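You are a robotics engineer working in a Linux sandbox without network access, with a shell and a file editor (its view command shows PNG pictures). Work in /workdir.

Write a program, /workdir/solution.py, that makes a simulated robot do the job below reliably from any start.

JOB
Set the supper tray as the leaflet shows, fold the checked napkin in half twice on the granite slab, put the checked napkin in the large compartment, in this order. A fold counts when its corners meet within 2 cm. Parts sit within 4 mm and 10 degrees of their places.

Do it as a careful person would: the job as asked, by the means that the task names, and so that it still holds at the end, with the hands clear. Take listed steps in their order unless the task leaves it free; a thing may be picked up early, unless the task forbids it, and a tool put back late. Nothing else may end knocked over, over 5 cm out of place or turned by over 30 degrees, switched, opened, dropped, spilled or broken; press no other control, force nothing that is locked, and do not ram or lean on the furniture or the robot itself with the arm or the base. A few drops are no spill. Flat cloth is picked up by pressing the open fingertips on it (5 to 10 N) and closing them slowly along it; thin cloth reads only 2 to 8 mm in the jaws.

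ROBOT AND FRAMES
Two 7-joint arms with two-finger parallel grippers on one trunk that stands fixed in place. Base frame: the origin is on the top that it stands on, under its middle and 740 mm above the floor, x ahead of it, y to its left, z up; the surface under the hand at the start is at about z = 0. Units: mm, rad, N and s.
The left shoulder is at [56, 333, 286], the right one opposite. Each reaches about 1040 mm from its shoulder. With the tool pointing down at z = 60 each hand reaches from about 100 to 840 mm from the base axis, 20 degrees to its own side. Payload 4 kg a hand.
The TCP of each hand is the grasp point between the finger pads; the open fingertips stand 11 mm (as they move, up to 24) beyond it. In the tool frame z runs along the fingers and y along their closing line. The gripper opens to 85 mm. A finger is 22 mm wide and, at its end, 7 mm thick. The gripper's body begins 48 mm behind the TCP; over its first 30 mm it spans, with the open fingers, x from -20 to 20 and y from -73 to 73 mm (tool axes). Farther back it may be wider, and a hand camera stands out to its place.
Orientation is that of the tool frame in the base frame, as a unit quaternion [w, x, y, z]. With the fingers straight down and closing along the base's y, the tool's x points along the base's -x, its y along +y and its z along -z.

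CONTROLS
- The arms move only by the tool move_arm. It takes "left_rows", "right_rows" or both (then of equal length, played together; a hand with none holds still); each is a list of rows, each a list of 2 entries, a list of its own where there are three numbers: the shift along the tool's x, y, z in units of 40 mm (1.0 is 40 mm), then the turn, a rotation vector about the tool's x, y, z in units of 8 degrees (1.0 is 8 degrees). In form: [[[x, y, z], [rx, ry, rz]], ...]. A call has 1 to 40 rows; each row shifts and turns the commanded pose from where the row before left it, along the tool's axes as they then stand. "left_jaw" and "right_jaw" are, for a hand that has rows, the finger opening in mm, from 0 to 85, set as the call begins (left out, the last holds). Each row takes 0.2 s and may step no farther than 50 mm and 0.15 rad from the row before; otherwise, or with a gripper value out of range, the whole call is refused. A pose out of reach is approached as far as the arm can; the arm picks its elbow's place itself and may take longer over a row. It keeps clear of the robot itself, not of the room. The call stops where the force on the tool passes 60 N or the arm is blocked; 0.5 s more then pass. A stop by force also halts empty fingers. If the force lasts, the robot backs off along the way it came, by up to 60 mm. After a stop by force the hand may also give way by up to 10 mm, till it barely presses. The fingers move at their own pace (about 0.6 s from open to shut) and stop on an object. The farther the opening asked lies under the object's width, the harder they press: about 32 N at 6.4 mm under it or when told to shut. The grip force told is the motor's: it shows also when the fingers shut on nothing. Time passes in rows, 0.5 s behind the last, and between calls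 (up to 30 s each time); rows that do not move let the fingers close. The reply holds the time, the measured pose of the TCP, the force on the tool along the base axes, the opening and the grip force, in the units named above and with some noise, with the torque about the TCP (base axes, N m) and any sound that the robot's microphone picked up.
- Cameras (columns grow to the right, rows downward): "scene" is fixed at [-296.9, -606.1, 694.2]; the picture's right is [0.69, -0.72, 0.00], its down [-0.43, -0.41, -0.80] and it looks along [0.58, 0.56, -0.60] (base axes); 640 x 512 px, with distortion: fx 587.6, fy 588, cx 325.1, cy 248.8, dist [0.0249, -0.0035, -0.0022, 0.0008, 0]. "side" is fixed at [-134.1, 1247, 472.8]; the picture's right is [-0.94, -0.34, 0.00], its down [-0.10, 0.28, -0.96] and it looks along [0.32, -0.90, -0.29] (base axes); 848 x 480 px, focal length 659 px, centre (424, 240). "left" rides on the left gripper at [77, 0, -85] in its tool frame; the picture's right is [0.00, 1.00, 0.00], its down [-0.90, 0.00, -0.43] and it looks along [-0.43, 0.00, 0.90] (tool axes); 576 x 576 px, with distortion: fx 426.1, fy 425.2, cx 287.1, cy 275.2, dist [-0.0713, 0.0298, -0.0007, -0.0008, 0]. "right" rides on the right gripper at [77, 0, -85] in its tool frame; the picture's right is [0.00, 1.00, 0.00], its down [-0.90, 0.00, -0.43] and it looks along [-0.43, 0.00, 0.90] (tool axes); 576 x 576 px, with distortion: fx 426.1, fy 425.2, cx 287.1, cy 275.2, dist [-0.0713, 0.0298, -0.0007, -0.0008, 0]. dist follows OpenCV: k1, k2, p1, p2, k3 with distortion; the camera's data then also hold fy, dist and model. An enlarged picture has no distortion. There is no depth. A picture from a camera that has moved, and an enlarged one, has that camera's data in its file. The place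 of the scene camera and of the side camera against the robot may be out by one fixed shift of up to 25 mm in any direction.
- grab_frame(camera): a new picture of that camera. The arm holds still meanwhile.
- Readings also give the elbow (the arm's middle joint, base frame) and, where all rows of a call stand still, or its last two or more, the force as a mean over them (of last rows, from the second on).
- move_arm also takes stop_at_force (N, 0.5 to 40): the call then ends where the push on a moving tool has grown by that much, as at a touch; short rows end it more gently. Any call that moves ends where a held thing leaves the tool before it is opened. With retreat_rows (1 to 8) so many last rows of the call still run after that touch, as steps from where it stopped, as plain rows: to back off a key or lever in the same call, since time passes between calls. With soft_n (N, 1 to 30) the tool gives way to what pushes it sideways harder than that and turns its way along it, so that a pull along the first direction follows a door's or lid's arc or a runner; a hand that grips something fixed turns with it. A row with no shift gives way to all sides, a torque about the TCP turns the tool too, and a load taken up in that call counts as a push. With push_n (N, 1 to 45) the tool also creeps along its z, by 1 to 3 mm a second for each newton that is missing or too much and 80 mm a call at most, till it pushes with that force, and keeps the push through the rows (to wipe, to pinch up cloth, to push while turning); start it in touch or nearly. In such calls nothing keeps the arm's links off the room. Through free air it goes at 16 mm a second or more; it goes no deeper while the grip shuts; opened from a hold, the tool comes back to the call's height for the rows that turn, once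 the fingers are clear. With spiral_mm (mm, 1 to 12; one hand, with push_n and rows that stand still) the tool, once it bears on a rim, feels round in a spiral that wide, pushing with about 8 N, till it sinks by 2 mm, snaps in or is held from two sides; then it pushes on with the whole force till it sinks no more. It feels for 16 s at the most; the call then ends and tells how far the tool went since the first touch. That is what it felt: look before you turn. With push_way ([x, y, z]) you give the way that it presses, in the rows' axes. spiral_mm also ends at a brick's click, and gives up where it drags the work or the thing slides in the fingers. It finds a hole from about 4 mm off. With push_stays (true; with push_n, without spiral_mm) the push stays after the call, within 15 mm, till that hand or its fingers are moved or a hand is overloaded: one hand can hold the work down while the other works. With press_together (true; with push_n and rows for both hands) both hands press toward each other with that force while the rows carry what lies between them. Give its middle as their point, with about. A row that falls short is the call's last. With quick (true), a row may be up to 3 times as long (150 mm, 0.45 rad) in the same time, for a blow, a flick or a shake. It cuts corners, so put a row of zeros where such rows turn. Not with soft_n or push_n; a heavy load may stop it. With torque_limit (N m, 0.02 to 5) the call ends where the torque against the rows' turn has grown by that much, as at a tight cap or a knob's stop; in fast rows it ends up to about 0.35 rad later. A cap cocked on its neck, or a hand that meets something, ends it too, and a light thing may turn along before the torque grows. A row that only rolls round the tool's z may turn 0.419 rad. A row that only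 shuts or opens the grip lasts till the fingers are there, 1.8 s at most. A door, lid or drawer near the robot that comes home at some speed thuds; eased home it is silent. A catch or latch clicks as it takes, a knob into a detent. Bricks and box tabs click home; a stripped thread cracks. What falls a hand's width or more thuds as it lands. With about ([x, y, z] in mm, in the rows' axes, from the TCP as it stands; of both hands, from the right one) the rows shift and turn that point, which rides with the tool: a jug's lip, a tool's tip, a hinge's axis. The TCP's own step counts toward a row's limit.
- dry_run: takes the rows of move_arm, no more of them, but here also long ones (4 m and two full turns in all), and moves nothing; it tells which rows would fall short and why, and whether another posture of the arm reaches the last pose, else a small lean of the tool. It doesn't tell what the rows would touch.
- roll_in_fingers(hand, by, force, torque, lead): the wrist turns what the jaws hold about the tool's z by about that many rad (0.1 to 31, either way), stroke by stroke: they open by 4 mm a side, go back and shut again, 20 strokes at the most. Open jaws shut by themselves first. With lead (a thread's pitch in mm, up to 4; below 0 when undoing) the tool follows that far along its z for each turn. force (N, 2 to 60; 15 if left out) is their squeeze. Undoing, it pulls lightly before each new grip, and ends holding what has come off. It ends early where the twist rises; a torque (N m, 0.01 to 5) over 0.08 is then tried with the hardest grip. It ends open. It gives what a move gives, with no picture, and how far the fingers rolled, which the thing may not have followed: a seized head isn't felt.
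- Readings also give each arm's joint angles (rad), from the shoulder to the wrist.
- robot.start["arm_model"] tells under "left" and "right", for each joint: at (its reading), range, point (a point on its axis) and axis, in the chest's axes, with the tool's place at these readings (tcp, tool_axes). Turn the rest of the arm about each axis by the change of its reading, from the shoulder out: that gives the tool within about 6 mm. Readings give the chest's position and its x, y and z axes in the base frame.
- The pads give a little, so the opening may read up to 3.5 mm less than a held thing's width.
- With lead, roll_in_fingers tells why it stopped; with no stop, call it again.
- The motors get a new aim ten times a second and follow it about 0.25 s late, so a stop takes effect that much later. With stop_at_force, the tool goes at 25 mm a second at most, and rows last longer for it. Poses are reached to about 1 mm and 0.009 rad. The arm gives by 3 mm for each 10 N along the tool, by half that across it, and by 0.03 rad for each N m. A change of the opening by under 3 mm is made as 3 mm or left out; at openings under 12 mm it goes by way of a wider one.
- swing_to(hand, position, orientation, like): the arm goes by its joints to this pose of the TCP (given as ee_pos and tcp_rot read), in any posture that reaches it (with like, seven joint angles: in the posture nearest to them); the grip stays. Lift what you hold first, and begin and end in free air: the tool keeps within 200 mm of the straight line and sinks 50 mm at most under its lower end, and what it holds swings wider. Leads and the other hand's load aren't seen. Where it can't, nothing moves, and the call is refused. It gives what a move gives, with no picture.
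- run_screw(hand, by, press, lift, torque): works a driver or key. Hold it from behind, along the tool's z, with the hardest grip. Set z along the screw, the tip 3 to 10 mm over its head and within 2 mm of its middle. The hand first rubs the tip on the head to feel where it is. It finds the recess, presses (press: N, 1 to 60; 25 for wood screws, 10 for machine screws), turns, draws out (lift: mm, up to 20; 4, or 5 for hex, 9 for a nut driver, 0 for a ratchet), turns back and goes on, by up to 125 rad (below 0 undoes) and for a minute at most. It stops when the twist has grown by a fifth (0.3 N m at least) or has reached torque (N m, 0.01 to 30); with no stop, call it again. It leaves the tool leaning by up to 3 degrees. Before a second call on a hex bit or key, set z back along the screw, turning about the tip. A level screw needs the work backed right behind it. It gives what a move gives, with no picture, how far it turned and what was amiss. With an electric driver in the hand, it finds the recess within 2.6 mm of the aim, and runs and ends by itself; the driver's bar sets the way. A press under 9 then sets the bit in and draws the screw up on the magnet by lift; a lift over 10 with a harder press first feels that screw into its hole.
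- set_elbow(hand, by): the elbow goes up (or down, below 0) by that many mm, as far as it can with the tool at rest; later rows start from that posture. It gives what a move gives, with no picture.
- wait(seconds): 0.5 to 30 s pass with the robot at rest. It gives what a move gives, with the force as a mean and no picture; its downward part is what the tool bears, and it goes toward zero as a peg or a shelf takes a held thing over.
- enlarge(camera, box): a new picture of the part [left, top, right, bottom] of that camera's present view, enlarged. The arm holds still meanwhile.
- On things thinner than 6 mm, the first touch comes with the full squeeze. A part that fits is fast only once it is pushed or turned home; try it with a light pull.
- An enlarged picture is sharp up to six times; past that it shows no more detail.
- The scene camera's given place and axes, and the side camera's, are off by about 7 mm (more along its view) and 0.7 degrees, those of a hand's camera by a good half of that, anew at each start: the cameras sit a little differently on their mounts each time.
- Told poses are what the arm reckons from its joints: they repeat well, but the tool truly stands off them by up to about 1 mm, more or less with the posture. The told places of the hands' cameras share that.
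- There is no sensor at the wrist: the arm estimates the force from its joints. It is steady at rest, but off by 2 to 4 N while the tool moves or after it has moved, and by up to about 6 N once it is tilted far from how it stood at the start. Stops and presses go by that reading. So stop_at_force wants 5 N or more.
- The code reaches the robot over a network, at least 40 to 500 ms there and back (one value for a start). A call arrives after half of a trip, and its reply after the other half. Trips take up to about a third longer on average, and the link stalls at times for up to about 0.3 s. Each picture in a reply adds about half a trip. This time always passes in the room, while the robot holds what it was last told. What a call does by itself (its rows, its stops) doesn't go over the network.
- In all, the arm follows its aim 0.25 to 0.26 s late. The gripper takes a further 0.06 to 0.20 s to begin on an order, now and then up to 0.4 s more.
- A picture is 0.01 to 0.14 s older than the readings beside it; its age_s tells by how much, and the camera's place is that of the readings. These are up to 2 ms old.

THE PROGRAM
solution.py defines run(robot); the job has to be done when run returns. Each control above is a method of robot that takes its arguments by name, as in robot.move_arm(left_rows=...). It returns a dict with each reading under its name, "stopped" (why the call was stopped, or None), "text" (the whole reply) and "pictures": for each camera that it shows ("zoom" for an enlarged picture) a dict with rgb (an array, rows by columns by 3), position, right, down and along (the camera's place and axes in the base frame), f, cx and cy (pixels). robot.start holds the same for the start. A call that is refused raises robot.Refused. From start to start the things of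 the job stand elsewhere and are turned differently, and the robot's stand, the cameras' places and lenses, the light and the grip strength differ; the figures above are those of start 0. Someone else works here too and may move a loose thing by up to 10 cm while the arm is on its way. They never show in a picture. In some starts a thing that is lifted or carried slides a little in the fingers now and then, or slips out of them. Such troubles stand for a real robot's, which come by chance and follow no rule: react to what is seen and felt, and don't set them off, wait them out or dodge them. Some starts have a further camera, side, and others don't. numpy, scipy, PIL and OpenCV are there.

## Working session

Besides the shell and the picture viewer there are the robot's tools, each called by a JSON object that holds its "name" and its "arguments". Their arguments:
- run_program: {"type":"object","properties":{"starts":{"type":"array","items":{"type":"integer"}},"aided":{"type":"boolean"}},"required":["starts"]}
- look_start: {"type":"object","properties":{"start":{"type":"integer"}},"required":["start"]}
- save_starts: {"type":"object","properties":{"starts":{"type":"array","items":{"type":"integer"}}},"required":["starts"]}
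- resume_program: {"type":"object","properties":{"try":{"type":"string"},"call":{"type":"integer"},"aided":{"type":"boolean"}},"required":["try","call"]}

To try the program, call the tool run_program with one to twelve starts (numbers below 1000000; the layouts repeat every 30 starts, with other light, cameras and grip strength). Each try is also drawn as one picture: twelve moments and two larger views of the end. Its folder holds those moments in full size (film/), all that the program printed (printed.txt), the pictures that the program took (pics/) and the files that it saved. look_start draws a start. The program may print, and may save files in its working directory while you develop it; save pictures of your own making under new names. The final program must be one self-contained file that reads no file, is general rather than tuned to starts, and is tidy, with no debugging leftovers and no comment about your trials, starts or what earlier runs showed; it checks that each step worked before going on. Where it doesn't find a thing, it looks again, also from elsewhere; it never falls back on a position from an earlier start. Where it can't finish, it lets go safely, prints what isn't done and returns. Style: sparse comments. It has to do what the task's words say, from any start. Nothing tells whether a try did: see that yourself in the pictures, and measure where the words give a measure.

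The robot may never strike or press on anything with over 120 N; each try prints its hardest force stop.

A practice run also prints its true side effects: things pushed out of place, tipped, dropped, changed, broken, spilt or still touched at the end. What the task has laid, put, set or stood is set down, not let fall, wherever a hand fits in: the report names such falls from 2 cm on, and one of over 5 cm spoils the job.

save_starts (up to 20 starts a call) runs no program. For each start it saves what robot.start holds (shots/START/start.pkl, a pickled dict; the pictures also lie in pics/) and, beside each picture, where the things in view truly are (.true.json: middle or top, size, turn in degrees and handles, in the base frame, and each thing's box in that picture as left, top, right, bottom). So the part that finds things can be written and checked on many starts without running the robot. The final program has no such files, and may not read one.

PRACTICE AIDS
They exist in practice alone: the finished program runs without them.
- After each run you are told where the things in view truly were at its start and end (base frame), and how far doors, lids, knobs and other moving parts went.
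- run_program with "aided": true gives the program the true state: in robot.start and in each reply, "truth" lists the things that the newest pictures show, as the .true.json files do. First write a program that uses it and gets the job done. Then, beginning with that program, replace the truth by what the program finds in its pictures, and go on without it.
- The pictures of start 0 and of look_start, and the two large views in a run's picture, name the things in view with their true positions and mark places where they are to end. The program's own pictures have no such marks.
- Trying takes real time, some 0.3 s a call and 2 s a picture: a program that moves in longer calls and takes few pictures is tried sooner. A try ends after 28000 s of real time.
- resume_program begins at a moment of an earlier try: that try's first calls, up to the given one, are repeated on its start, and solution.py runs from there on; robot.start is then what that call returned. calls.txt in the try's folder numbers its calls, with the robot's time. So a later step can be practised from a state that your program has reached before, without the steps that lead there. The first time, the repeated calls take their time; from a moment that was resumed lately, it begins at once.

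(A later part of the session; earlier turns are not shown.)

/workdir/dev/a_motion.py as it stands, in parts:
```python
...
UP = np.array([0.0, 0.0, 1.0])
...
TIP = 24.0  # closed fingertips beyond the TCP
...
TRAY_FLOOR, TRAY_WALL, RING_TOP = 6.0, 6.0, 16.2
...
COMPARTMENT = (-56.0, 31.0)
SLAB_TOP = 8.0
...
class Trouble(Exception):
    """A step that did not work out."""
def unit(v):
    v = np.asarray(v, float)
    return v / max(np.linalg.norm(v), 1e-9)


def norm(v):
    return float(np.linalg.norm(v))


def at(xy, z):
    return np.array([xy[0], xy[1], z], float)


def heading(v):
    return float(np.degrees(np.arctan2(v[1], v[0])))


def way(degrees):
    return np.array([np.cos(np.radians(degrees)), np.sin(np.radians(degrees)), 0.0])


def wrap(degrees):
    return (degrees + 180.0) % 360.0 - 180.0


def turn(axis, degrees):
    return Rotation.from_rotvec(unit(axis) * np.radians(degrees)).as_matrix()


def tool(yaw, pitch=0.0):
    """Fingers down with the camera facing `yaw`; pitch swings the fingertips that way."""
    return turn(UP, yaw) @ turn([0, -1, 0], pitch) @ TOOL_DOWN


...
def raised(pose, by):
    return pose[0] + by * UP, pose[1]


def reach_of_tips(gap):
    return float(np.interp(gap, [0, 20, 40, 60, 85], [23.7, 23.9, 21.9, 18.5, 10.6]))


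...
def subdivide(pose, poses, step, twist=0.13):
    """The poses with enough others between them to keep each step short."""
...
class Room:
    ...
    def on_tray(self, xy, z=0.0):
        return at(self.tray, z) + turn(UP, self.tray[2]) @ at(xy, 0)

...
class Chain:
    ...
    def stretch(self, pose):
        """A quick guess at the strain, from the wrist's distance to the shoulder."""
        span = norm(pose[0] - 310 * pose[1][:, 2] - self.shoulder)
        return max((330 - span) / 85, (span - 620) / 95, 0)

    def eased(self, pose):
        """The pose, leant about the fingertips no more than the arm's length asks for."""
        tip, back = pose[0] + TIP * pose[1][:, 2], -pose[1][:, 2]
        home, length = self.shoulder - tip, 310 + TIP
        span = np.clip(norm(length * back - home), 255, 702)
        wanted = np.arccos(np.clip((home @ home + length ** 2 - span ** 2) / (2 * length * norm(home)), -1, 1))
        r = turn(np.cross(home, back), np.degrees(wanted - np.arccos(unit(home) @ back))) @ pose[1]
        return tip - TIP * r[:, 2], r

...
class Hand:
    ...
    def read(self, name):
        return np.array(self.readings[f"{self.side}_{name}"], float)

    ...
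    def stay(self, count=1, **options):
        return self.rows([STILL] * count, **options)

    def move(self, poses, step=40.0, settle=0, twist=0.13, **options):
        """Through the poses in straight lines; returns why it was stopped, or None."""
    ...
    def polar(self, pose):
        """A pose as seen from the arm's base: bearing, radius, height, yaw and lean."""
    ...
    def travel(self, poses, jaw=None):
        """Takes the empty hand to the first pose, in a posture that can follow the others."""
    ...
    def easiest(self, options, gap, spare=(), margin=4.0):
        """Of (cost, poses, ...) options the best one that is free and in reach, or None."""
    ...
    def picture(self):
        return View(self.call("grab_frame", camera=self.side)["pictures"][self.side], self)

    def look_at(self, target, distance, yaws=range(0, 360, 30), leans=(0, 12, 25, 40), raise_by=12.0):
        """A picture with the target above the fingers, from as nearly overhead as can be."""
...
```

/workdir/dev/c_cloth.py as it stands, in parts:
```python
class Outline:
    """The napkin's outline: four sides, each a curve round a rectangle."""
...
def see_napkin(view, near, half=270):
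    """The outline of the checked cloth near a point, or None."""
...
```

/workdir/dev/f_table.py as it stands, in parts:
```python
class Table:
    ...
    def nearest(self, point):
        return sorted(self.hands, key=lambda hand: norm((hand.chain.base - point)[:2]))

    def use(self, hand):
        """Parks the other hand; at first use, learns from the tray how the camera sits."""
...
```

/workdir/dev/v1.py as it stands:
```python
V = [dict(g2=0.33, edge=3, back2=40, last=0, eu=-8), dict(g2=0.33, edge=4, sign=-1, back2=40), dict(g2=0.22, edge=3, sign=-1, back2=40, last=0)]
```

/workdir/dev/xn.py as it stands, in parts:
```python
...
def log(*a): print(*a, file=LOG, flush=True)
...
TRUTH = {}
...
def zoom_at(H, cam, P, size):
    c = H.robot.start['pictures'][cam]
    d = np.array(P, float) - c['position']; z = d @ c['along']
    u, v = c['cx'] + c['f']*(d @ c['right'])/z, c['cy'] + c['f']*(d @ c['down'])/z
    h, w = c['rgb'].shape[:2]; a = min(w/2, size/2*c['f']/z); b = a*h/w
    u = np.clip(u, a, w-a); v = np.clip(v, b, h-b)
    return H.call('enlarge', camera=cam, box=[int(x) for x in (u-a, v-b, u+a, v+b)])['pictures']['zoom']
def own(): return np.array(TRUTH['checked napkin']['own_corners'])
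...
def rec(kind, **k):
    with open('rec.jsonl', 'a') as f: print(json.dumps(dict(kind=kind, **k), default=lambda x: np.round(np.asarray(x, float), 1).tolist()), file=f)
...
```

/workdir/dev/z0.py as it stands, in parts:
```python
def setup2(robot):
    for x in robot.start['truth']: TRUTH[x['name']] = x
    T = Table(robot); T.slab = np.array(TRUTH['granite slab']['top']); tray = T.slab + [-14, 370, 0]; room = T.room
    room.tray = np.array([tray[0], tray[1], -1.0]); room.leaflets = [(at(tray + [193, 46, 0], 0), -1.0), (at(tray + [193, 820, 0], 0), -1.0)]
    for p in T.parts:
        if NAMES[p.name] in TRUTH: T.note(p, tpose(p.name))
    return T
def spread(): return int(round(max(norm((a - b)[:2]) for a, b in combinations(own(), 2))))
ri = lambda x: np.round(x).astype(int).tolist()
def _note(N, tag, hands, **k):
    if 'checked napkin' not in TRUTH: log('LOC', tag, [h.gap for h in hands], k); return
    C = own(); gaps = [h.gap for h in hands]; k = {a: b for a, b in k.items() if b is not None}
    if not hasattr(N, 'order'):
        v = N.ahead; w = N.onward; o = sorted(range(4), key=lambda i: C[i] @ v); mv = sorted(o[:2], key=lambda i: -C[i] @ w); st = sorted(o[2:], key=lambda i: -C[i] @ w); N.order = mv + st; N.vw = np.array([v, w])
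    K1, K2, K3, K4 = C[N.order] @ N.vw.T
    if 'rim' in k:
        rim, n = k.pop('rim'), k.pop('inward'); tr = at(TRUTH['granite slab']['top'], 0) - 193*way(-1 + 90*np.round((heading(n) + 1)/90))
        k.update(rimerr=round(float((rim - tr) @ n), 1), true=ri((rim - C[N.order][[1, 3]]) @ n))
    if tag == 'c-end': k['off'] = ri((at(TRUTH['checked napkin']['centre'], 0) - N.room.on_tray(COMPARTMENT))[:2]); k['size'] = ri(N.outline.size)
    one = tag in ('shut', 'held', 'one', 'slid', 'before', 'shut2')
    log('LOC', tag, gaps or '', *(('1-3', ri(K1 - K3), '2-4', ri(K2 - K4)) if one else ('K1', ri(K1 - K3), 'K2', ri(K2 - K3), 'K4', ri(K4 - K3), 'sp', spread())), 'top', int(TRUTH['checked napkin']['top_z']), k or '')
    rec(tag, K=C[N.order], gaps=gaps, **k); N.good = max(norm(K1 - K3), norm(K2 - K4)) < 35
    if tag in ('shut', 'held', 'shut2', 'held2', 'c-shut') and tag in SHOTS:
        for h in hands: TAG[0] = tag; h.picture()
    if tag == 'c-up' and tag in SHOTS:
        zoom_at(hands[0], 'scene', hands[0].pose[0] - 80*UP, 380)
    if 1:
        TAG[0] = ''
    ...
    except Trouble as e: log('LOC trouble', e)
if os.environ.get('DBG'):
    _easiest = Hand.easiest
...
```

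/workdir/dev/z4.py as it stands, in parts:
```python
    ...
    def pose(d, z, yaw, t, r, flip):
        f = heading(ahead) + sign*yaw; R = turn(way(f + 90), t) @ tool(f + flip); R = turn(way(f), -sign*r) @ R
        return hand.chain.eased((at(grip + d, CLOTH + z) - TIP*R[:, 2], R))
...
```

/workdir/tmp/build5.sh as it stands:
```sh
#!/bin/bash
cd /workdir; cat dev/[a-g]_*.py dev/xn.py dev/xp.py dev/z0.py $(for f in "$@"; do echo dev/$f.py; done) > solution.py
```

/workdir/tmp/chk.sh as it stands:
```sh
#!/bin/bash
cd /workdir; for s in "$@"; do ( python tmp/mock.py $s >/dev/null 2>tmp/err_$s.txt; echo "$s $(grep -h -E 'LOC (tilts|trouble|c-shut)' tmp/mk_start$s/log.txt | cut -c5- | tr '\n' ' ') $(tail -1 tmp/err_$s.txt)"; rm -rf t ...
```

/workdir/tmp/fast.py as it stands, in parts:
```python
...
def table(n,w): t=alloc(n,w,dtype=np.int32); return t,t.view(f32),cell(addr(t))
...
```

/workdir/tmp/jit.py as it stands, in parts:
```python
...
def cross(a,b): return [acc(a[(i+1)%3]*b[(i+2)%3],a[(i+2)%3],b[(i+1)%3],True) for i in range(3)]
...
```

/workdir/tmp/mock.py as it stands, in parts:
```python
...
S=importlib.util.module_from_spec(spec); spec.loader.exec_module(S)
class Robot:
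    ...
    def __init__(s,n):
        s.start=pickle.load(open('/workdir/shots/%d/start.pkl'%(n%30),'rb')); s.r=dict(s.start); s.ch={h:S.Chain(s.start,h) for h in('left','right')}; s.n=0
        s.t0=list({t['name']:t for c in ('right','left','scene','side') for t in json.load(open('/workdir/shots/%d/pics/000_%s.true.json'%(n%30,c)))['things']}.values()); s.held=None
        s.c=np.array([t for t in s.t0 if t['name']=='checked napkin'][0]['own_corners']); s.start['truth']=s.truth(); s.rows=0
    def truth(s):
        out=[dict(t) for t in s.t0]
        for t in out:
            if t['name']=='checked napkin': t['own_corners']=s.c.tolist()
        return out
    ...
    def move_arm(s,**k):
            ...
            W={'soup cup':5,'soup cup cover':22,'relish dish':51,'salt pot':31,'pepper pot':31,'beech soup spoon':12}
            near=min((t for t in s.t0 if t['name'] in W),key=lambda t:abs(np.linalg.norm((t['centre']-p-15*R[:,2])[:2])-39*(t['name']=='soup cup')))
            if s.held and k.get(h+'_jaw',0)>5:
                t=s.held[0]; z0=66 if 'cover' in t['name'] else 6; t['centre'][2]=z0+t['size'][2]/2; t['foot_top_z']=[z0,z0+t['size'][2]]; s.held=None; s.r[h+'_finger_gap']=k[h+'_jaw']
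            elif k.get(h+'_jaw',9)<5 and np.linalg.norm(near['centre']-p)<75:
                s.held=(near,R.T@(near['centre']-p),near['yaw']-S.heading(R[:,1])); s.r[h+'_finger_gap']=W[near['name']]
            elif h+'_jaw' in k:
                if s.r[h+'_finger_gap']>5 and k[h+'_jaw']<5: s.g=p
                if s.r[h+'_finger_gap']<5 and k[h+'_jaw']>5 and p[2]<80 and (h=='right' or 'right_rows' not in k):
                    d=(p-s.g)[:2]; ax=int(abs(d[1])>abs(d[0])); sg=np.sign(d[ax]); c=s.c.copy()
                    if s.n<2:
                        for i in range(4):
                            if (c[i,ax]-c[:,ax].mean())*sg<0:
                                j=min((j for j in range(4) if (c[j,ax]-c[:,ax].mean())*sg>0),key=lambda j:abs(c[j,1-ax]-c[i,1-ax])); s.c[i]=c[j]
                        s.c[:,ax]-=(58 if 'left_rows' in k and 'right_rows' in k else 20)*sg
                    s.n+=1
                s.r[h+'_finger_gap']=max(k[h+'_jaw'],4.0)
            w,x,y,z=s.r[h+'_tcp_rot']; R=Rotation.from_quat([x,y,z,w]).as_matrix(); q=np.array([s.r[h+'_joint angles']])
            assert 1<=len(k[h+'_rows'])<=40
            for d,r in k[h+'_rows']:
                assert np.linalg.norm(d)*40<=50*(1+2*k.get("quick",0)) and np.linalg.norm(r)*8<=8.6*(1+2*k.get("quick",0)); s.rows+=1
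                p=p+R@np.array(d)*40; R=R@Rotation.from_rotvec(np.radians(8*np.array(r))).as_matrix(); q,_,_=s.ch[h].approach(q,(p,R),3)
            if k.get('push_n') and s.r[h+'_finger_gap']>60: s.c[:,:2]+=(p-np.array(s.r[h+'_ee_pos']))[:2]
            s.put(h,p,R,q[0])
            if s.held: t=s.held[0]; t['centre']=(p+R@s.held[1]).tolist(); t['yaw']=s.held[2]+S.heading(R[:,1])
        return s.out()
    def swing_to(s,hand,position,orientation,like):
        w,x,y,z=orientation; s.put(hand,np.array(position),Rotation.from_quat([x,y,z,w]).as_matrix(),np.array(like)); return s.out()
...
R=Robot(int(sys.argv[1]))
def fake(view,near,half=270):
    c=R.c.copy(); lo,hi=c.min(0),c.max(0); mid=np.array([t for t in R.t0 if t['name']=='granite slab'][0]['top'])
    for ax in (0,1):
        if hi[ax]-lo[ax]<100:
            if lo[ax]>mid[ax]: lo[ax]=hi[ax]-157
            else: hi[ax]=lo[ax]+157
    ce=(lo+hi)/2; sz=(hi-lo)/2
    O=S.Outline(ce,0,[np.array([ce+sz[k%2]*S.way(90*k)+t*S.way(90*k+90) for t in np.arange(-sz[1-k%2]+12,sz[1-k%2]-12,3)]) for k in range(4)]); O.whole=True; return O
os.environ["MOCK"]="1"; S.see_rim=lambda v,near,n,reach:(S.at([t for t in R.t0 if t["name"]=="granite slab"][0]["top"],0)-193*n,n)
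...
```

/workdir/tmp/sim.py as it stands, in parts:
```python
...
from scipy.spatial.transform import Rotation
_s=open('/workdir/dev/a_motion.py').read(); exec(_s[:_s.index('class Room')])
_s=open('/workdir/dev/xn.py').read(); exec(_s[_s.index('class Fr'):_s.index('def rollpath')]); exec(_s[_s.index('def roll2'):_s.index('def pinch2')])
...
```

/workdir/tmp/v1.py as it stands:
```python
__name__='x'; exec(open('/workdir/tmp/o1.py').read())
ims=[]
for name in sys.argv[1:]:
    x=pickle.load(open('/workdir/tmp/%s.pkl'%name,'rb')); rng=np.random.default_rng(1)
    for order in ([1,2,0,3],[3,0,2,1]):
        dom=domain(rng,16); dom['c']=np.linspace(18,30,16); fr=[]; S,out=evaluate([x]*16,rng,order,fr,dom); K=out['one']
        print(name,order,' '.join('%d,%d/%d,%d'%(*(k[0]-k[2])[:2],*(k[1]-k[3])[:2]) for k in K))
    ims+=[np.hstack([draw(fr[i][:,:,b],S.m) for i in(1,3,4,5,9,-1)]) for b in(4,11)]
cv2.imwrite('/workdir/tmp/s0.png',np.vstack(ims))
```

View /workdir/tmp/m2.png

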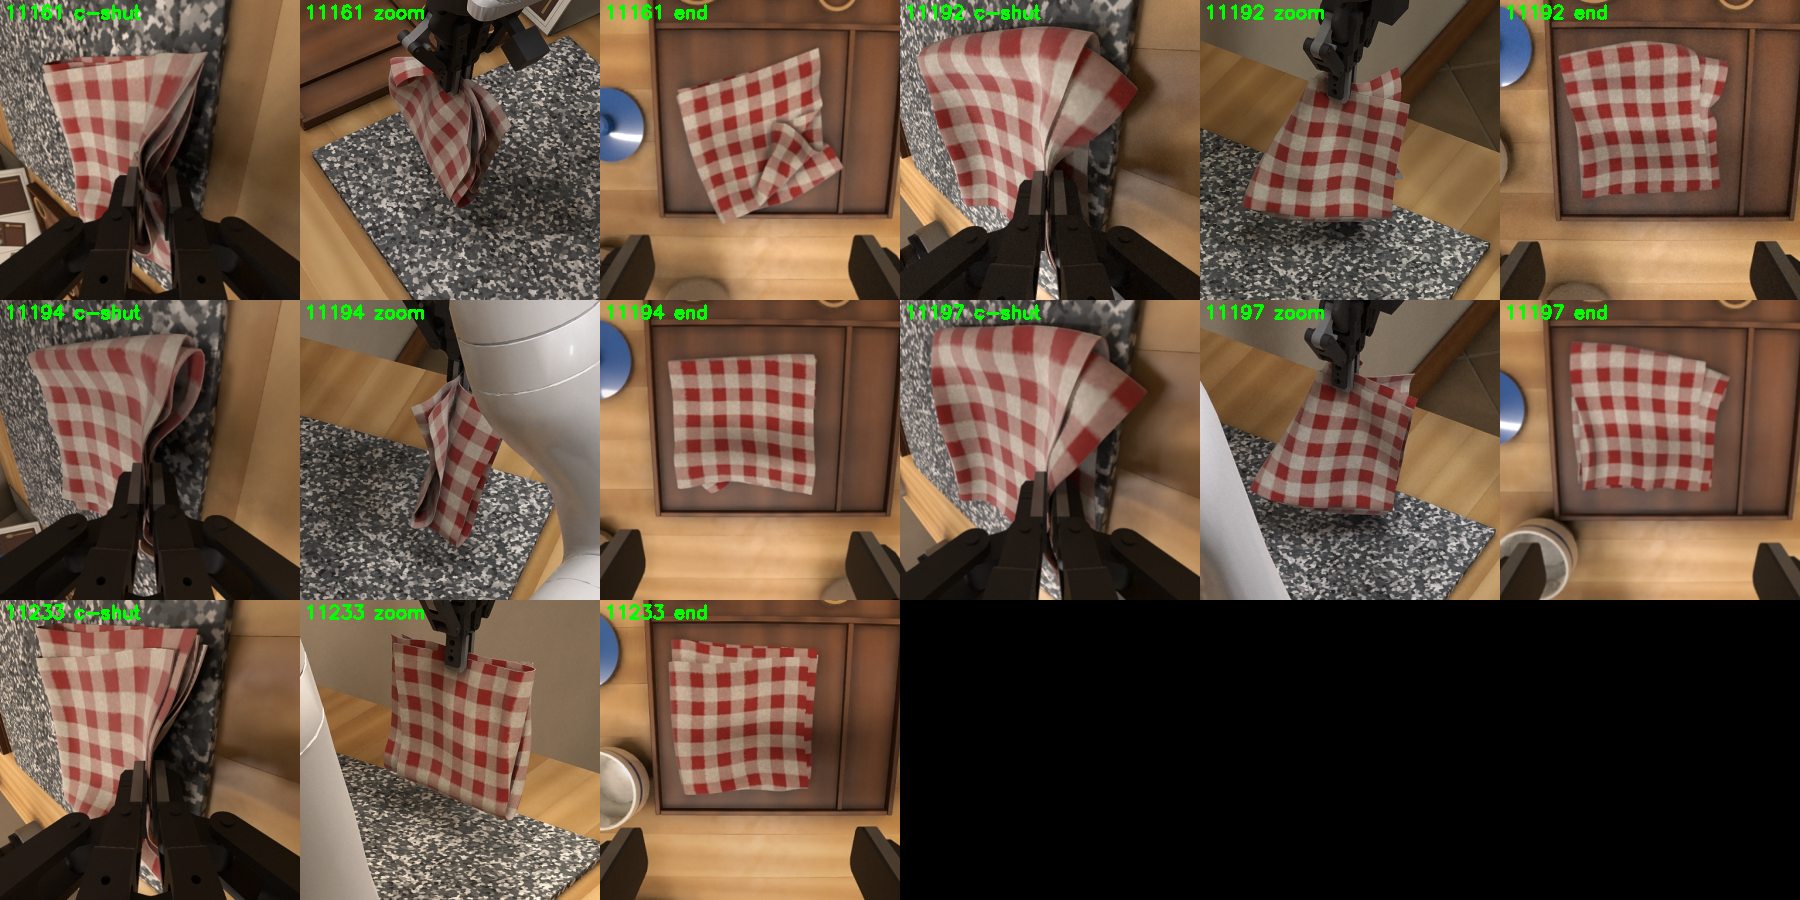

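View /workdir/tmp/m1.png

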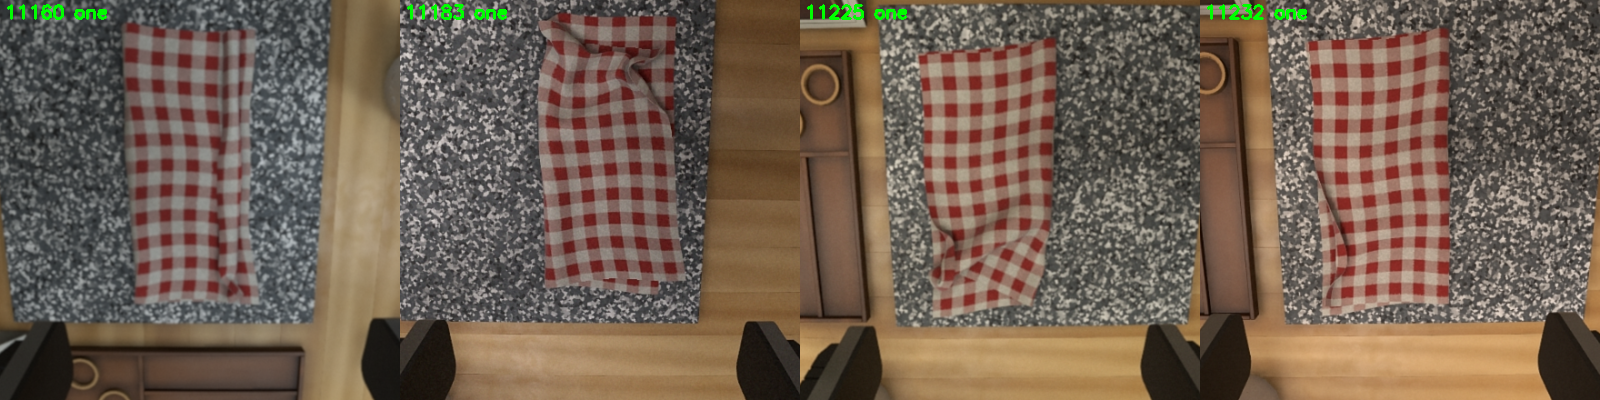

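```bash
cd /workdir; cp dev/g_napkin.py tmp/g_napkin_v3.py; cat > dev/g_napkin.py <<'E'


CLOTH = SLAB_TOP + 1.5
LOW = ("table", "clutter")
TUNE = dict(a=60, phi=36, p=122, eu=0, ev=15, h=15, last=0, k=2, tilt=38, tend=30, hend=12, rise=48, pull=0, press1=35, over=0,
            theta=42, want=10.5, back=15, dforce=4, jut=12, deep=12, tend3=25, land=50, press=48, h2=55, g2=52, jaw3=40, g3=70, end2=1)


def tips_at(point, facing, flip, tilt=0.0):
    """Shut fingertips at a point, closing along `facing`; with a tilt the wrist goes ahead that way."""
    r = turn(way(facing + 90), tilt) @ tool(facing + flip)
    return point - TIP * r[:, 2], r


def scoop(foot, inward, jut, flip, jaw, deep):
    """The way of a finger that slips under the jutting cloth and lifts it off the slab."""
    lean = TUNE['theta']
    r = tips_at(foot, heading(inward), flip, -lean)[1]
    low = 7 * np.sin(np.radians(lean)) + 0.5
    lift = jaw / 2 * (np.cos(np.radians(lean)) * inward + np.sin(np.radians(lean)) * UP) - reach_of_tips(jaw) * r[:, 2]
    return [(at(foot + far * inward, z) + lift, r) for far, z in ((-jut - 9, 60), (-jut - 9, low), (-3, low), (0, low + 9.5), (deep, low + 9.5))]


class Napkin:
    """Folds the napkin and lays it in the tray."""

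    def __init__(self, table):
        self.table, self.room = table, table.room
        self.hand = table.nearest(table.slab)[0]
        self.outline = self.view = None

    def look(self, near, distance, z):
        self.table.use(self.hand)
        for turned, farther in ((0, 0), (45, 70), (0, 140)):
            with suppress(Trouble):
                self.view = self.hand.look_at(at(near, z), distance + farther, self.room.tray[2] + turned + np.arange(0, 360, 90))
                self.outline = see_napkin(self.view, at(near, z))
                if self.outline and self.outline.whole:
                    return self.outline
                near = self.outline.centre if self.outline else near
        raise Trouble("the napkin wasn't seen whole")

    def corner(self, *ways):
        return at(max(self.outline.corners, key=lambda corner: corner @ sum(ways)), 0)

    def edge(self, near, inward):
        return at(self.outline.edge(near, inward), 0)

    def squared(self, direction):
        """The direction of the outline's sides that is nearest to this one."""
        return way(self.outline.yaw + 90 * np.round(wrap(heading(direction) - self.outline.yaw) / 90))

    def see_rim(self, reach):
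        self.rim, self.inward = see_rim(self.view, self.rim, self.inward, reach) or (self.rim, self.inward)

    def survey(self):
        centre = at(self.look(self.table.slab, 520, CLOTH).centre, 0)
        far, middle = way(self.room.tray[2]), way(self.room.tray[2] + (-90 if self.hand.side == "left" else 90))
        self.inward, self.aside = (far, middle) if (self.hand.chain.base - centre) @ middle > 100 else (middle, far)
        self.rim = centre - 193 * self.inward
        self.see_rim(32)

    def drag(self, point, shift, alongs, spins=(0,)):
        """Draws and turns the cloth with two fingertips that stand in line with one of `alongs`."""
        hand, tip, options = self.hand, reach_of_tips(80), []
        for along, flip, spin in product(alongs, (90, -90), spins):
            marks = [(0, 45), (0, 3), (0.33, 0), (0.67, 0), (1, 0), (1, 45)]
            path = [(at(point + share * shift, CLOTH + tip + z), tool(heading(along) + flip + share * spin)) for share, z in marks]
            options.append((abs(hand.polar(path[0])[3] - hand.polar(hand.pose)[3]) / 900, path))
        best = hand.easiest(options, 80, LOW)
        if best is None:
            raise Trouble("the napkin is out of reach")
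        path = best[1]
        hand.travel(path, jaw=80)
        hand.move(path[1:2], step=20)
        force = float(np.clip(TUNE['dforce'] + hand.read("ft_force")[2], 3, 14))
        hand.stay(3, push_n=force)
        for _ in range(3):
            rest = [(at(p, hand.pose[0][2]), r) for p, r in path[2:5]]
            if not hand.move(rest, step=8, settle=1, push_n=force) or norm(hand.pose[0] - rest[0][0]) > norm(hand.pose[0] - point):
                break
        hand.move([raised(hand.pose, 45)], step=25)

    def swivel(self, side, length, shift=0 * UP):
        """Turns the cloth till that side of it faces the slab's edge, and takes it there."""
        centre, spin = at(self.outline.centre, 0), wrap(heading(-self.inward) - heading(self.squared(side)))
        shift = shift + ((self.rim - centre) @ self.inward + length / 2 + 15) * self.inward
        self.drag(centre, shift, [way(self.outline.yaw), way(self.outline.yaw + 90)], [spin] + [spin - 360 * np.sign(spin)] * bool(abs(spin) > 135))
        self.look(centre + shift, 330 + length / 2.3, CLOTH + 2)
        self.note('turned', yaw=round(wrap(4 * (self.outline.yaw - heading(self.inward))) / 4, 1))

    def draw_over(self, side, inset, want, z, press):
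        """Draws the cloth till it juts over the slab's edge, `inset` from a corner; gives that spot and the jut."""
        for left in range(4, -1, -1):
            self.see_rim(12)
            inward = self.inward
            corner, other = self.corner(-inward, side), self.corner(-inward, -side)
            grip = self.edge(corner + inset * unit(other - corner), inward)
            jut = (self.rim - grip) @ inward
            if abs(jut - want) < 2 or not left:
                return grip + jut * inward, jut
            self.drag(self.edge((corner + other) / 2, inward) + press * inward, (jut - want) * inward, [np.cross(UP, inward)])
            self.look(at(self.outline.centre, 0) + (jut - want - 30) * inward, 470 + 50 * (z == CLOTH), z)

    def carry(self, options, jaw, name, spare=LOW):
        hand = self.hand
        best = hand.easiest(options, jaw, spare)
        if best is None:
            raise Trouble("the napkin's edge is out of reach")
        path = best[1]
        hand.travel(path, jaw=jaw)
        self.note('before' + name)
        hand.move(path[1:2], step=15, settle=1)
        hand.move(path[2:5], step=3)
        hand.stay(jaw=0)
        self.note('shut' + name, gap=hand.gap, eased=round(best[0], 2))
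        if hand.gap > 6:
            hand.stay(jaw=jaw)
            hand.stay(jaw=0)
            self.note('shut' + name, gap=hand.gap)
        if name == '3':
            hand.move(path[5:8], step=25)
            self.note('up', gap=hand.gap)
            path = path[3:]
        stop = hand.move(path[5:], step=25)
        self.note('held' + name, gap=hand.gap, stop=stop)
        hand.stay(jaw=22)
        p, r = hand.pose
        hand.move([(p + 8 * UP - 12 * r[:, 2], r), (p + 70 * UP - 25 * r[:, 2], r)], step=25)

    def ways_over(self, foot, jut, marks):
        """For both ways round of the hand: the scoop, then the fingertips through (place, height, yaw, tilt)."""
        options = []
        for flip in (90, -90):
            wanted = [tips_at(at(p, CLOTH + z), heading(self.inward) + yaw, flip, tilt) for p, z, yaw, tilt in marks]
            path = [self.hand.chain.eased(pose) for pose in wanted]
            eased = sum(norm(a[1][:, 2] - b[1][:, 2]) for a, b in zip(wanted, path))
            options.append((eased, scoop(foot, self.inward, jut, flip, 24, 4) + path))
        return options

    def note(self, *a, **k):
        pass

    def first_fold(self):
        """Peels the cloth off slantwise, so that the other corner turns over too, and swings it square."""
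        self.survey()
        self.note('flat')
        foot, jut = self.draw_over(-self.aside, TUNE['a'], TUNE['want'], CLOTH, TUNE['press1'])
        inward, aside = self.inward, self.aside
        start, target = self.corner(-aside, -inward), self.corner(-aside, inward)
        aside = unit(self.corner(aside, -inward) - start + self.corner(aside, inward) - target)
        sign = np.sign(np.cross(inward, aside)[2])
        ahead = sign * np.cross(aside, UP)
        inset, slant, k, tilt = TUNE['a'], TUNE['phi'], TUNE['k'], TUNE['tilt']
        length = (target - foot) @ ahead - (foot - start) @ ahead - TUNE['ev'] + 10
        pivot = length / 2 * ahead + (TUNE['p'] - inset) * aside
        drift = ((target - start) @ aside + TUNE['eu']) * aside
        facing, skew = heading(ahead), wrap(heading(ahead) - heading(inward))
        normal = way(facing + sign * slant)
        marks = [(foot + 28 * ahead, 0.6 * TUNE['rise'], sign * 0.2 * k * slant, -22),
                 (foot + 60 * way(facing + sign * slant / 2), TUNE['rise'], sign * 0.55 * k * slant, 5),
                 (foot + (pivot @ normal) * normal, TUNE['rise'], sign * 0.9 * k * slant, 0.8 * tilt)]
        for share in np.linspace(0, 1, 7):
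            normal = way(facing + sign * slant * (1 - share))
            marks.append((foot + 2 * (0.96 + 0.04 * share) * (pivot @ normal) * normal + share * drift, TUNE['h'] + 10 * (share == 0),
                          sign * (k * slant * (1 - share) + TUNE['last'] * share) + 2 * skew, min(tilt, TUNE['tend'] + 45 * (1 - share))))
        self.carry(self.ways_over(foot, jut, marks), 24, '1')
        self.look(self.outline.centre + 70 * inward, 470, CLOTH + 2.5)

    def second_fold(self):
        middle = (self.rim - at(self.outline.centre, 0)) @ self.aside
        end = -TUNE['end2'] * self.aside
        self.swivel(end, 323, middle * self.aside)
        self.loose = -end
        foot, jut = self.draw_over(self.loose, TUNE['g2'], TUNE['want'], CLOTH + 1.5, TUNE['press'])
        inward = self.inward
        start, target = self.corner(-inward, self.loose), self.corner(inward, self.loose)
        ahead = unit(target - start)
        end = foot + ((target - foot) @ ahead - TUNE['back'] - (jut - 10) * 1.5) * ahead
        lean, h, spin, tip = TUNE['theta'], TUNE['h2'], 2 * wrap(heading(ahead) - heading(inward)), foot + 13 * inward
        marks = [(tip + s * (end - tip), 2.5 + z, s * spin, tilt)
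                 for s, z, tilt in ((0.1, 0.6 * h, -0.6 * lean), (0.25, h, -0.2 * lean), (0.5, h, 18), (0.75, 0.8 * h, 30), (0.92, 0.5 * h, 30), (1, 12, 30))]
        self.carry(self.ways_over(foot, jut, marks), 24, '2')
        self.look((foot + end) / 2 + 80 * ahead, 380, CLOTH + 6)

    def put_away(self):
        """Takes the folded napkin by its loose edges, lets it hang and trails it into the compartment."""
        box, hand = self.room.on_tray(COMPARTMENT), self.hand
        self.swivel(self.inward, 160)
        grip, jut = self.draw_over(-self.loose, TUNE['g3'], TUNE['jut'], CLOTH + 2, TUNE['press'])
        inward, options = self.inward, []
        offset = (grip - at(self.outline.centre, 0)) @ np.cross(UP, -inward)
        for facing, flip in product(self.room.tray[2] + np.array([90, 0, -90, 180]), (90, -90)):
            end, back = box + TUNE['land'] * way(facing) + offset * way(facing + 90), -way(facing)
            path = scoop(grip, inward, jut, -flip, TUNE['jaw3'], TUNE['deep'])
            path += [hand.chain.eased(tips_at(at(grip + far * inward, z), heading(-inward), flip, tilt))
                     for far, z, tilt in ((15, 60, 35), (45, 120, 20), (90, 195, 0))]
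            path += [hand.chain.eased(tips_at(at(end + far * back, z), facing, flip, tilt))
                     for far, z, tilt in ((190, 190, 9), (150, 148, 15), (70, 62, 30), (25, 32, 25), (0, 14, TUNE['tend3']))]
            if min(norm((p - hand.chain.base)[:2]) for p, _ in subdivide(path[7], path[8:], 40)) > 190:
                options.append((abs(wrap(facing - heading(-inward))) / 400, path))
        self.carry(options, TUNE['jaw3'], '3', LOW + ("tray",))
        self.look(box, 330, TRAY_FLOOR + 7)
E
python - <<'E'
s=open('/workdir/dev/z0.py').read()
a=s.index("def _note("); b=s.index("if os.environ.get('DBG')")
new='''def _note(N, tag, **k):
    if 'checked napkin' not in TRUTH: log('LOC', tag, k); return
    C = own(); k = {a: b for a, b in k.items() if b is not None}; v, w = N.inward, N.aside
    if not hasattr(N, 'order'):
        o = sorted(range(4), key=lambda i: C[i] @ v); N.order = sorted(o[:2], key=lambda i: C[i] @ w) + sorted(o[2:], key=lambda i: C[i] @ w)
    K1, K2, K3, K4 = C[N.order] @ np.array([v, w]).T
    if tag.startswith('before'):
        tr = at(TRUTH['granite slab']['top'], 0) - 193*way(-1 + 90*np.round((heading(v) + 1)/90))
        k.update(rim=round(float((N.rim - tr) @ v), 1), jut=[x for x in ri((tr - C[N.order]) @ v) if x > -60])
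    if tag == 'end': k['off'] = ri((at(TRUTH['checked napkin']['centre'], 0) - N.room.on_tray(COMPARTMENT))[:2])
    if tag in ('one', 'two', 'end'): k['size'] = ri(N.outline.size)
    one = spread() > 150
    log('LOC', tag, *(() if tag in ('flat', 'before1', 'shut1') else (ri(K1 - K3), ri(K2 - K4)) if one else (ri(K1 - K3), ri(K2 - K3), ri(K4 - K3), 'sp', spread())), 't%d' % TRUTH['checked napkin']['top_z'], k or '')
    rec(tag, K=C[N.order], **k); N.good = max(norm(K1 - K3), norm(K2 - K4)) < 35
    if tag in SHOTS and tag != 'up': TAG[0] = tag; N.hand.picture(); TAG[0] = ''
    if tag == 'up' and tag in SHOTS: zoom_at(N.hand, 'scene', N.hand.pose[0] - 80*UP, 380)
SHOTS = ('shut3', 'up')
Napkin.note = _note
_look = Napkin.look
def _look2(N, near, dist, z):
    N.table.use(N.hand); TAG[0] = 'flat' if z == CLOTH else {380: 'two', 330: 'end'}.get(dist, 'one' if z > 11.9 else 'dragged'); r = _look(N, near, dist, z); TAG[0] = ''; return r
Napkin.look = _look2
def whole(robot, steps=3):
    T = setup2(robot); N = Napkin(T)
    try:
        N.first_fold(); N.note('one')
        if not N.good and not os.environ.get('MOCK') or steps < 2: return
        N.second_fold(); N.note('two')
        if spread() > 35 and not os.environ.get('MOCK') or steps < 3: return
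        N.put_away(); N.note('end')
    except Trouble as e: log('LOC trouble', e)
'''
open('/workdir/dev/z0.py','w').write(s[:a]+new+s[b:])

s=open('/workdir/tmp/mock.py').read()
a=s.index("                if s.r[h+'_finger_gap']<5 and k[h+'_jaw']>5 and p[2]<80"); b=s.index("                s.r[h+'_finger_gap']=max(k[h+'_jaw'],4.0)")
s=s[:a]+'''                if s.r[h+'_finger_gap']<5 and k[h+'_jaw']>5 and p[2]<80:
                    d=(p-s.g)[:2]; ax=int(abs(d[1])>abs(d[0])); sg=np.sign(d[ax]); c=s.c.copy()
                    if s.n<2:
                        for i in range(4):
                            if (c[i,ax]-c[:,ax].mean())*sg<0:
                                j=min((j for j in range(4) if (c[j,ax]-c[:,ax].mean())*sg>0),key=lambda j:abs(c[j,1-ax]-c[i,1-ax])); s.c[i]=c[j]
                        s.mid[ax]+=sg*81; s.size[ax]/=2
                    else: s.mid[:2]=p[:2]
                    s.n+=1
'''+s[b:]
s=s.replace("s.start['truth']=s.truth(); s.rows=0","s.start['truth']=s.truth(); s.rows=0; s.mid=s.c.mean(0); s.size=np.array([161.,161.]); s.yaw=0")
s=s.replace("            if k.get('push_n') and s.r[h+'_finger_gap']>60: s.c[:,:2]+=(p-np.array(s.r[h+'_ee_pos']))[:2]\n","""            if k.get('push_n') and s.r[h+'_finger_gap']>60:
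                p0=np.array(s.r[h+'_ee_pos']); a=sum(r[2] for d,r in k[h+'_rows'])*-8; T=S.turn(S.UP,a); s.c=(s.c-p0)@T.T+p0+(p-p0)*[1,1,0]; s.mid=T@(s.mid-p0)+p0+(p-p0)*[1,1,0]
                s.yaw+=a
                if abs(s.yaw)>60: q4=round(s.yaw/90); s.yaw-=90*q4; s.size=s.size[::-1].copy() if q4%2 else s.size
""")
a=s.index("    c=R.c.copy(); lo,hi"); b=s.index("    O=S.Outline(")
s=s[:a]+"    ce=R.mid.copy(); sz=R.size\n"+s[b:]
open('/workdir/tmp/mock.py','w').write(s)
E
sed -i 's/(tilts|trouble|c-shut)/(trouble|shut.|end)/; s/| cut -c5- |/| cut -c5- | sed "s,\\[.*t11,,;s,t11,," |/' tmp/chk.sh; echo "V = [{}]" > dev/v1.py; bash tmp/build5.sh z5 v1; MOCK=1 bash tmp/chk.sh 0 1 2 3 7 13 23
```

```text
0 trouble the napkin's edge is out of reach  
1 trouble the napkin's edge is out of reach  
2 trouble the napkin's edge is out of reach  
3 trouble the napkin's edge is out of reach  
7 shut1  {'gap': 4.0, 'eased': 0.08} shut2  {'gap': 4.0, 'eased': 0.0} shut3  {'gap': 4.0, 'eased': np.float64(0.0)} end  {'off': [70, -403], 'size': [161, 161]}  
13 shut1  {'gap': 4.0, 'eased': 0.0} shut2  {'gap': 4.0, 'eased': 0.0} shut3  {'gap': 4.0, 'eased': np.float64(0.0)} end  {'off': [70, -402], 'size': [161, 161]}  
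23 trouble the napkin is out of reach  
```

```bash
cd /workdir; for s in 0 1 3 23; do DBG=1 MOCK=1 python tmp/mock.py $s; grep -a "LOC dbg" tmp/mk_start$s/log.txt | cut -c1-300; rm -rf tmp/mk_start$s; done
```

```text
cpu 1.5 rows 155 LOC dbg right clear [156, 156, 149, 148, 147, 121, 118, 129, 7, 19, 51, 37, 31, 32, 43] strain [0.0, 0.0, 0.0, 0.0, 0.0, 0.39, 1.02, 1.02, 1.02, 1.02, 1.02, 1.02, 1.02, 1.02, 1.02] [ 265. -458.   85.]
LOC dbg right clear [121, 121, 108, 105, 102, 53, 72, 129, 7, 19, 51, 37, 31, 32, 43] strain [0.0, 0.0, 0.0, 0.0, 0.0, 0.51, 1.17, 1.17, 1.17, 1.17, 1.17, 1.17, 1.17, 1.17, 1.17] [ 265. -458.   85.]
cpu 1.6 rows 152 LOC dbg right clear [285, 285, 285, 285, 285, 291, 235, 132, 43, 33, 10, 1, -3, 25, 83] strain [0.0, 0.11, 0.11, 0.11, 0.11, 0.11, 0.11, 0.11, 0.11, 0.11, 0.17, 0.36, 0.51, 0.51, 0.51] [ 150. -903.   85.]
LOC dbg right clear [219, 219, 219, 219, 219, 224, 198, 124, 53, 46, 10, 1, -3, 25, 83] strain [0.11, 0.18, 0.18, 0.18, 0.18, 0.27, 0.27, 0.27, 0.27, 0.67, 1.12, 1.12, 1.12, 1.12, 1.12] [ 150. -903.   85.]
cpu 2.0 rows 149 LOC dbg right clear [258, 258, 258, 258, 258, 284, 236, 132, 43, 34, 10, 1, -27, -34, 12] strain [0.0, 0.0, 0.0, 0.0, 0.0, 0.0, 0.0, 0.0, 0.0, 0.0, 0.04, 0.15, 0.26, 0.4, 0.4] [ 150. -691.   85.]
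LOC dbg right clear [192, 192, 192, 192, 192, 218, 199, 124, 53, 46, 10, 1, -27, -34, 12] strain [0.0, 0.0, 0.0, 0.0, 0.0, 0.0, 0.0, 0.15, 0.92, 1.13, 1.13, 1.13, 1.13, 1.13, 1.13] [ 150. -691.   85.]
cpu 0.8 rows 115 LOC dbg right clear [143, 143, 134, 125, 116, 116] strain [0.07, 0.41, 0.6, 0.86, 1.1, 1.1] [ 241. -521.   67.]
LOC dbg right clear [115, 115, 108, 102, 97, 97] strain [0.26, 0.57, 0.6, 0.85, 1.09, 1.09] [ 241. -521.   67.]
```

```bash
cd /workdir; python - <<'E'
s=open('dev/g_napkin.py').read()
old=s[s.index("        options = []\n        for flip in (90, -90):\n            wanted"):s.index("    def note(")]
new='''        options = []
        for flip, lean in product((90, -90), (40, 34, 28, 22)):
            path = scoop(foot, self.inward, jut, flip, 24, 4)
            wanted = [tips_at(at(p, CLOTH + z), heading(self.inward) + yaw, flip, min(tilt, lean / max(way(yaw)[0], 0.1)))
                      for p, z, yaw, tilt in marks]
            wanted = subdivide(path[-1], wanted, 50, 0.25)
            path += [self.hand.chain.eased(pose) for pose in wanted]
            options.append(((40 - lean) / 30 + max(norm(a[1][:, 2] - b[1][:, 2]) for a, b in zip(wanted, path[5:])), path))
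        return options

'''
s=s.replace(old,new)
s=s.replace("""        self.inward, self.aside = (far, middle) if (self.hand.chain.base - centre) @ middle > 100 else (middle, far)
""","""        outer = scoop(centre - 193 * middle - 100 * far, middle, 10, 90, 24, 4)[1]
        self.inward, self.aside = (middle, far) if self.hand.chain.stretch(outer) < 0.6 else (far, middle)
""")
open('dev/g_napkin.py','w').write(s)
s=open('dev/a_motion.py').read()
s=s.replace("span = np.clip(norm(length * back - home), 255, 702)","span = np.clip(norm(length * back - home), 262, 702)")
open('dev/a_motion.py','w').write(s)
E
bash tmp/build5.sh z5 v1; MOCK=1 bash tmp/chk.sh 0 1 2 3 7 13 23
```

```text
1 shut1  {'gap': 4.0, 'eased': 0.71} shut2  {'gap': 4.0, 'eased': 0.08} shut3  {'gap': 4.0, 'eased': np.float64(0.0)} end  {'off': [69, -402], 'size': [161, 161]}  
0 shut1  {'gap': 4.0, 'eased': 0.06} shut2  {'gap': 4.0, 'eased': 0.0} shut3  {'gap': 4.0, 'eased': np.float64(0.0)} end  {'off': [69, -403], 'size': [161, 161]}  
3 shut1  {'gap': 4.0, 'eased': 0.6} trouble the napkin's edge is out of reach  
2 shut1  {'gap': 4.0, 'eased': 0.17} shut2  {'gap': 4.0, 'eased': 0.0} shut3  {'gap': 4.0, 'eased': np.float64(0.0)} end  {'off': [69, -403], 'size': [161, 161]}  
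7 shut1  {'gap': 4.0, 'eased': 0.11} shut2  {'gap': 4.0, 'eased': 0.0} shut3  {'gap': 4.0, 'eased': np.float64(0.0)} end  {'off': [70, -403], 'size': [161, 161]}  
13 shut1  {'gap': 4.0, 'eased': 0.02} shut2  {'gap': 4.0, 'eased': 0.0} shut3  {'gap': 4.0, 'eased': np.float64(0.0)} end  {'off': [70, -402], 'size': [161, 161]}  
23 shut1  {'gap': 4.0, 'eased': 0.13} shut2  {'gap': 4.0, 'eased': 0.0} shut3  {'gap': 4.0, 'eased': np.float64(0.0)} end  {'off': [69, -403], 'size': [161, 161]}  
```

```bash
cd /workdir; sed -i 's/self.loose = -end/self.loose = end/' dev/g_napkin.py; cat > dev/v1.py <<'E'
V = [dict(), dict(a=45, phi=32), dict(a=75)]
E
bash tmp/build5.sh z5 v1; MOCK=1 bash tmp/chk.sh 0 1 3 23; python -c "
for s in [11520,11521,11523,11543,11552,11556,11554,11557,11589,11585,11593,11591]: print(s,s%30,(s//30)%3,end=' | ')"
```

```text
1 shut1  {'gap': 4.0, 'eased': 0.71} shut2  {'gap': 4.0, 'eased': 0.19} shut3  {'gap': 4.0, 'eased': np.float64(0.0)} end  {'off': [69, -402], 'size': [161, 161]}  
0 shut1  {'gap': 4.0, 'eased': 0.06} shut2  {'gap': 4.0, 'eased': 0.0} shut3  {'gap': 4.0, 'eased': np.float64(0.0)} end  {'off': [69, -403], 'size': [161, 161]}  
3 shut1  {'gap': 4.0, 'eased': 0.6} shut2  {'gap': 4.0, 'eased': 0.0} shut3  {'gap': 4.0, 'eased': np.float64(0.22)} end  {'off': [69, -403], 'size': [161, 161]}  
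23 shut1  {'gap': 4.0, 'eased': 0.13} shut2  {'gap': 4.0, 'eased': 0.0} shut3  {'gap': 4.0, 'eased': np.float64(0.0)} end  {'off': [69, -403], 'size': [161, 161]}  
11520 0 0 | 11521 1 0 | 11523 3 0 | 11543 23 0 | 11552 2 1 | 11556 6 1 | 11554 4 1 | 11557 7 1 | 11589 9 2 | 11585 5 2 | 11593 13 2 | 11591 11 2 | 
```

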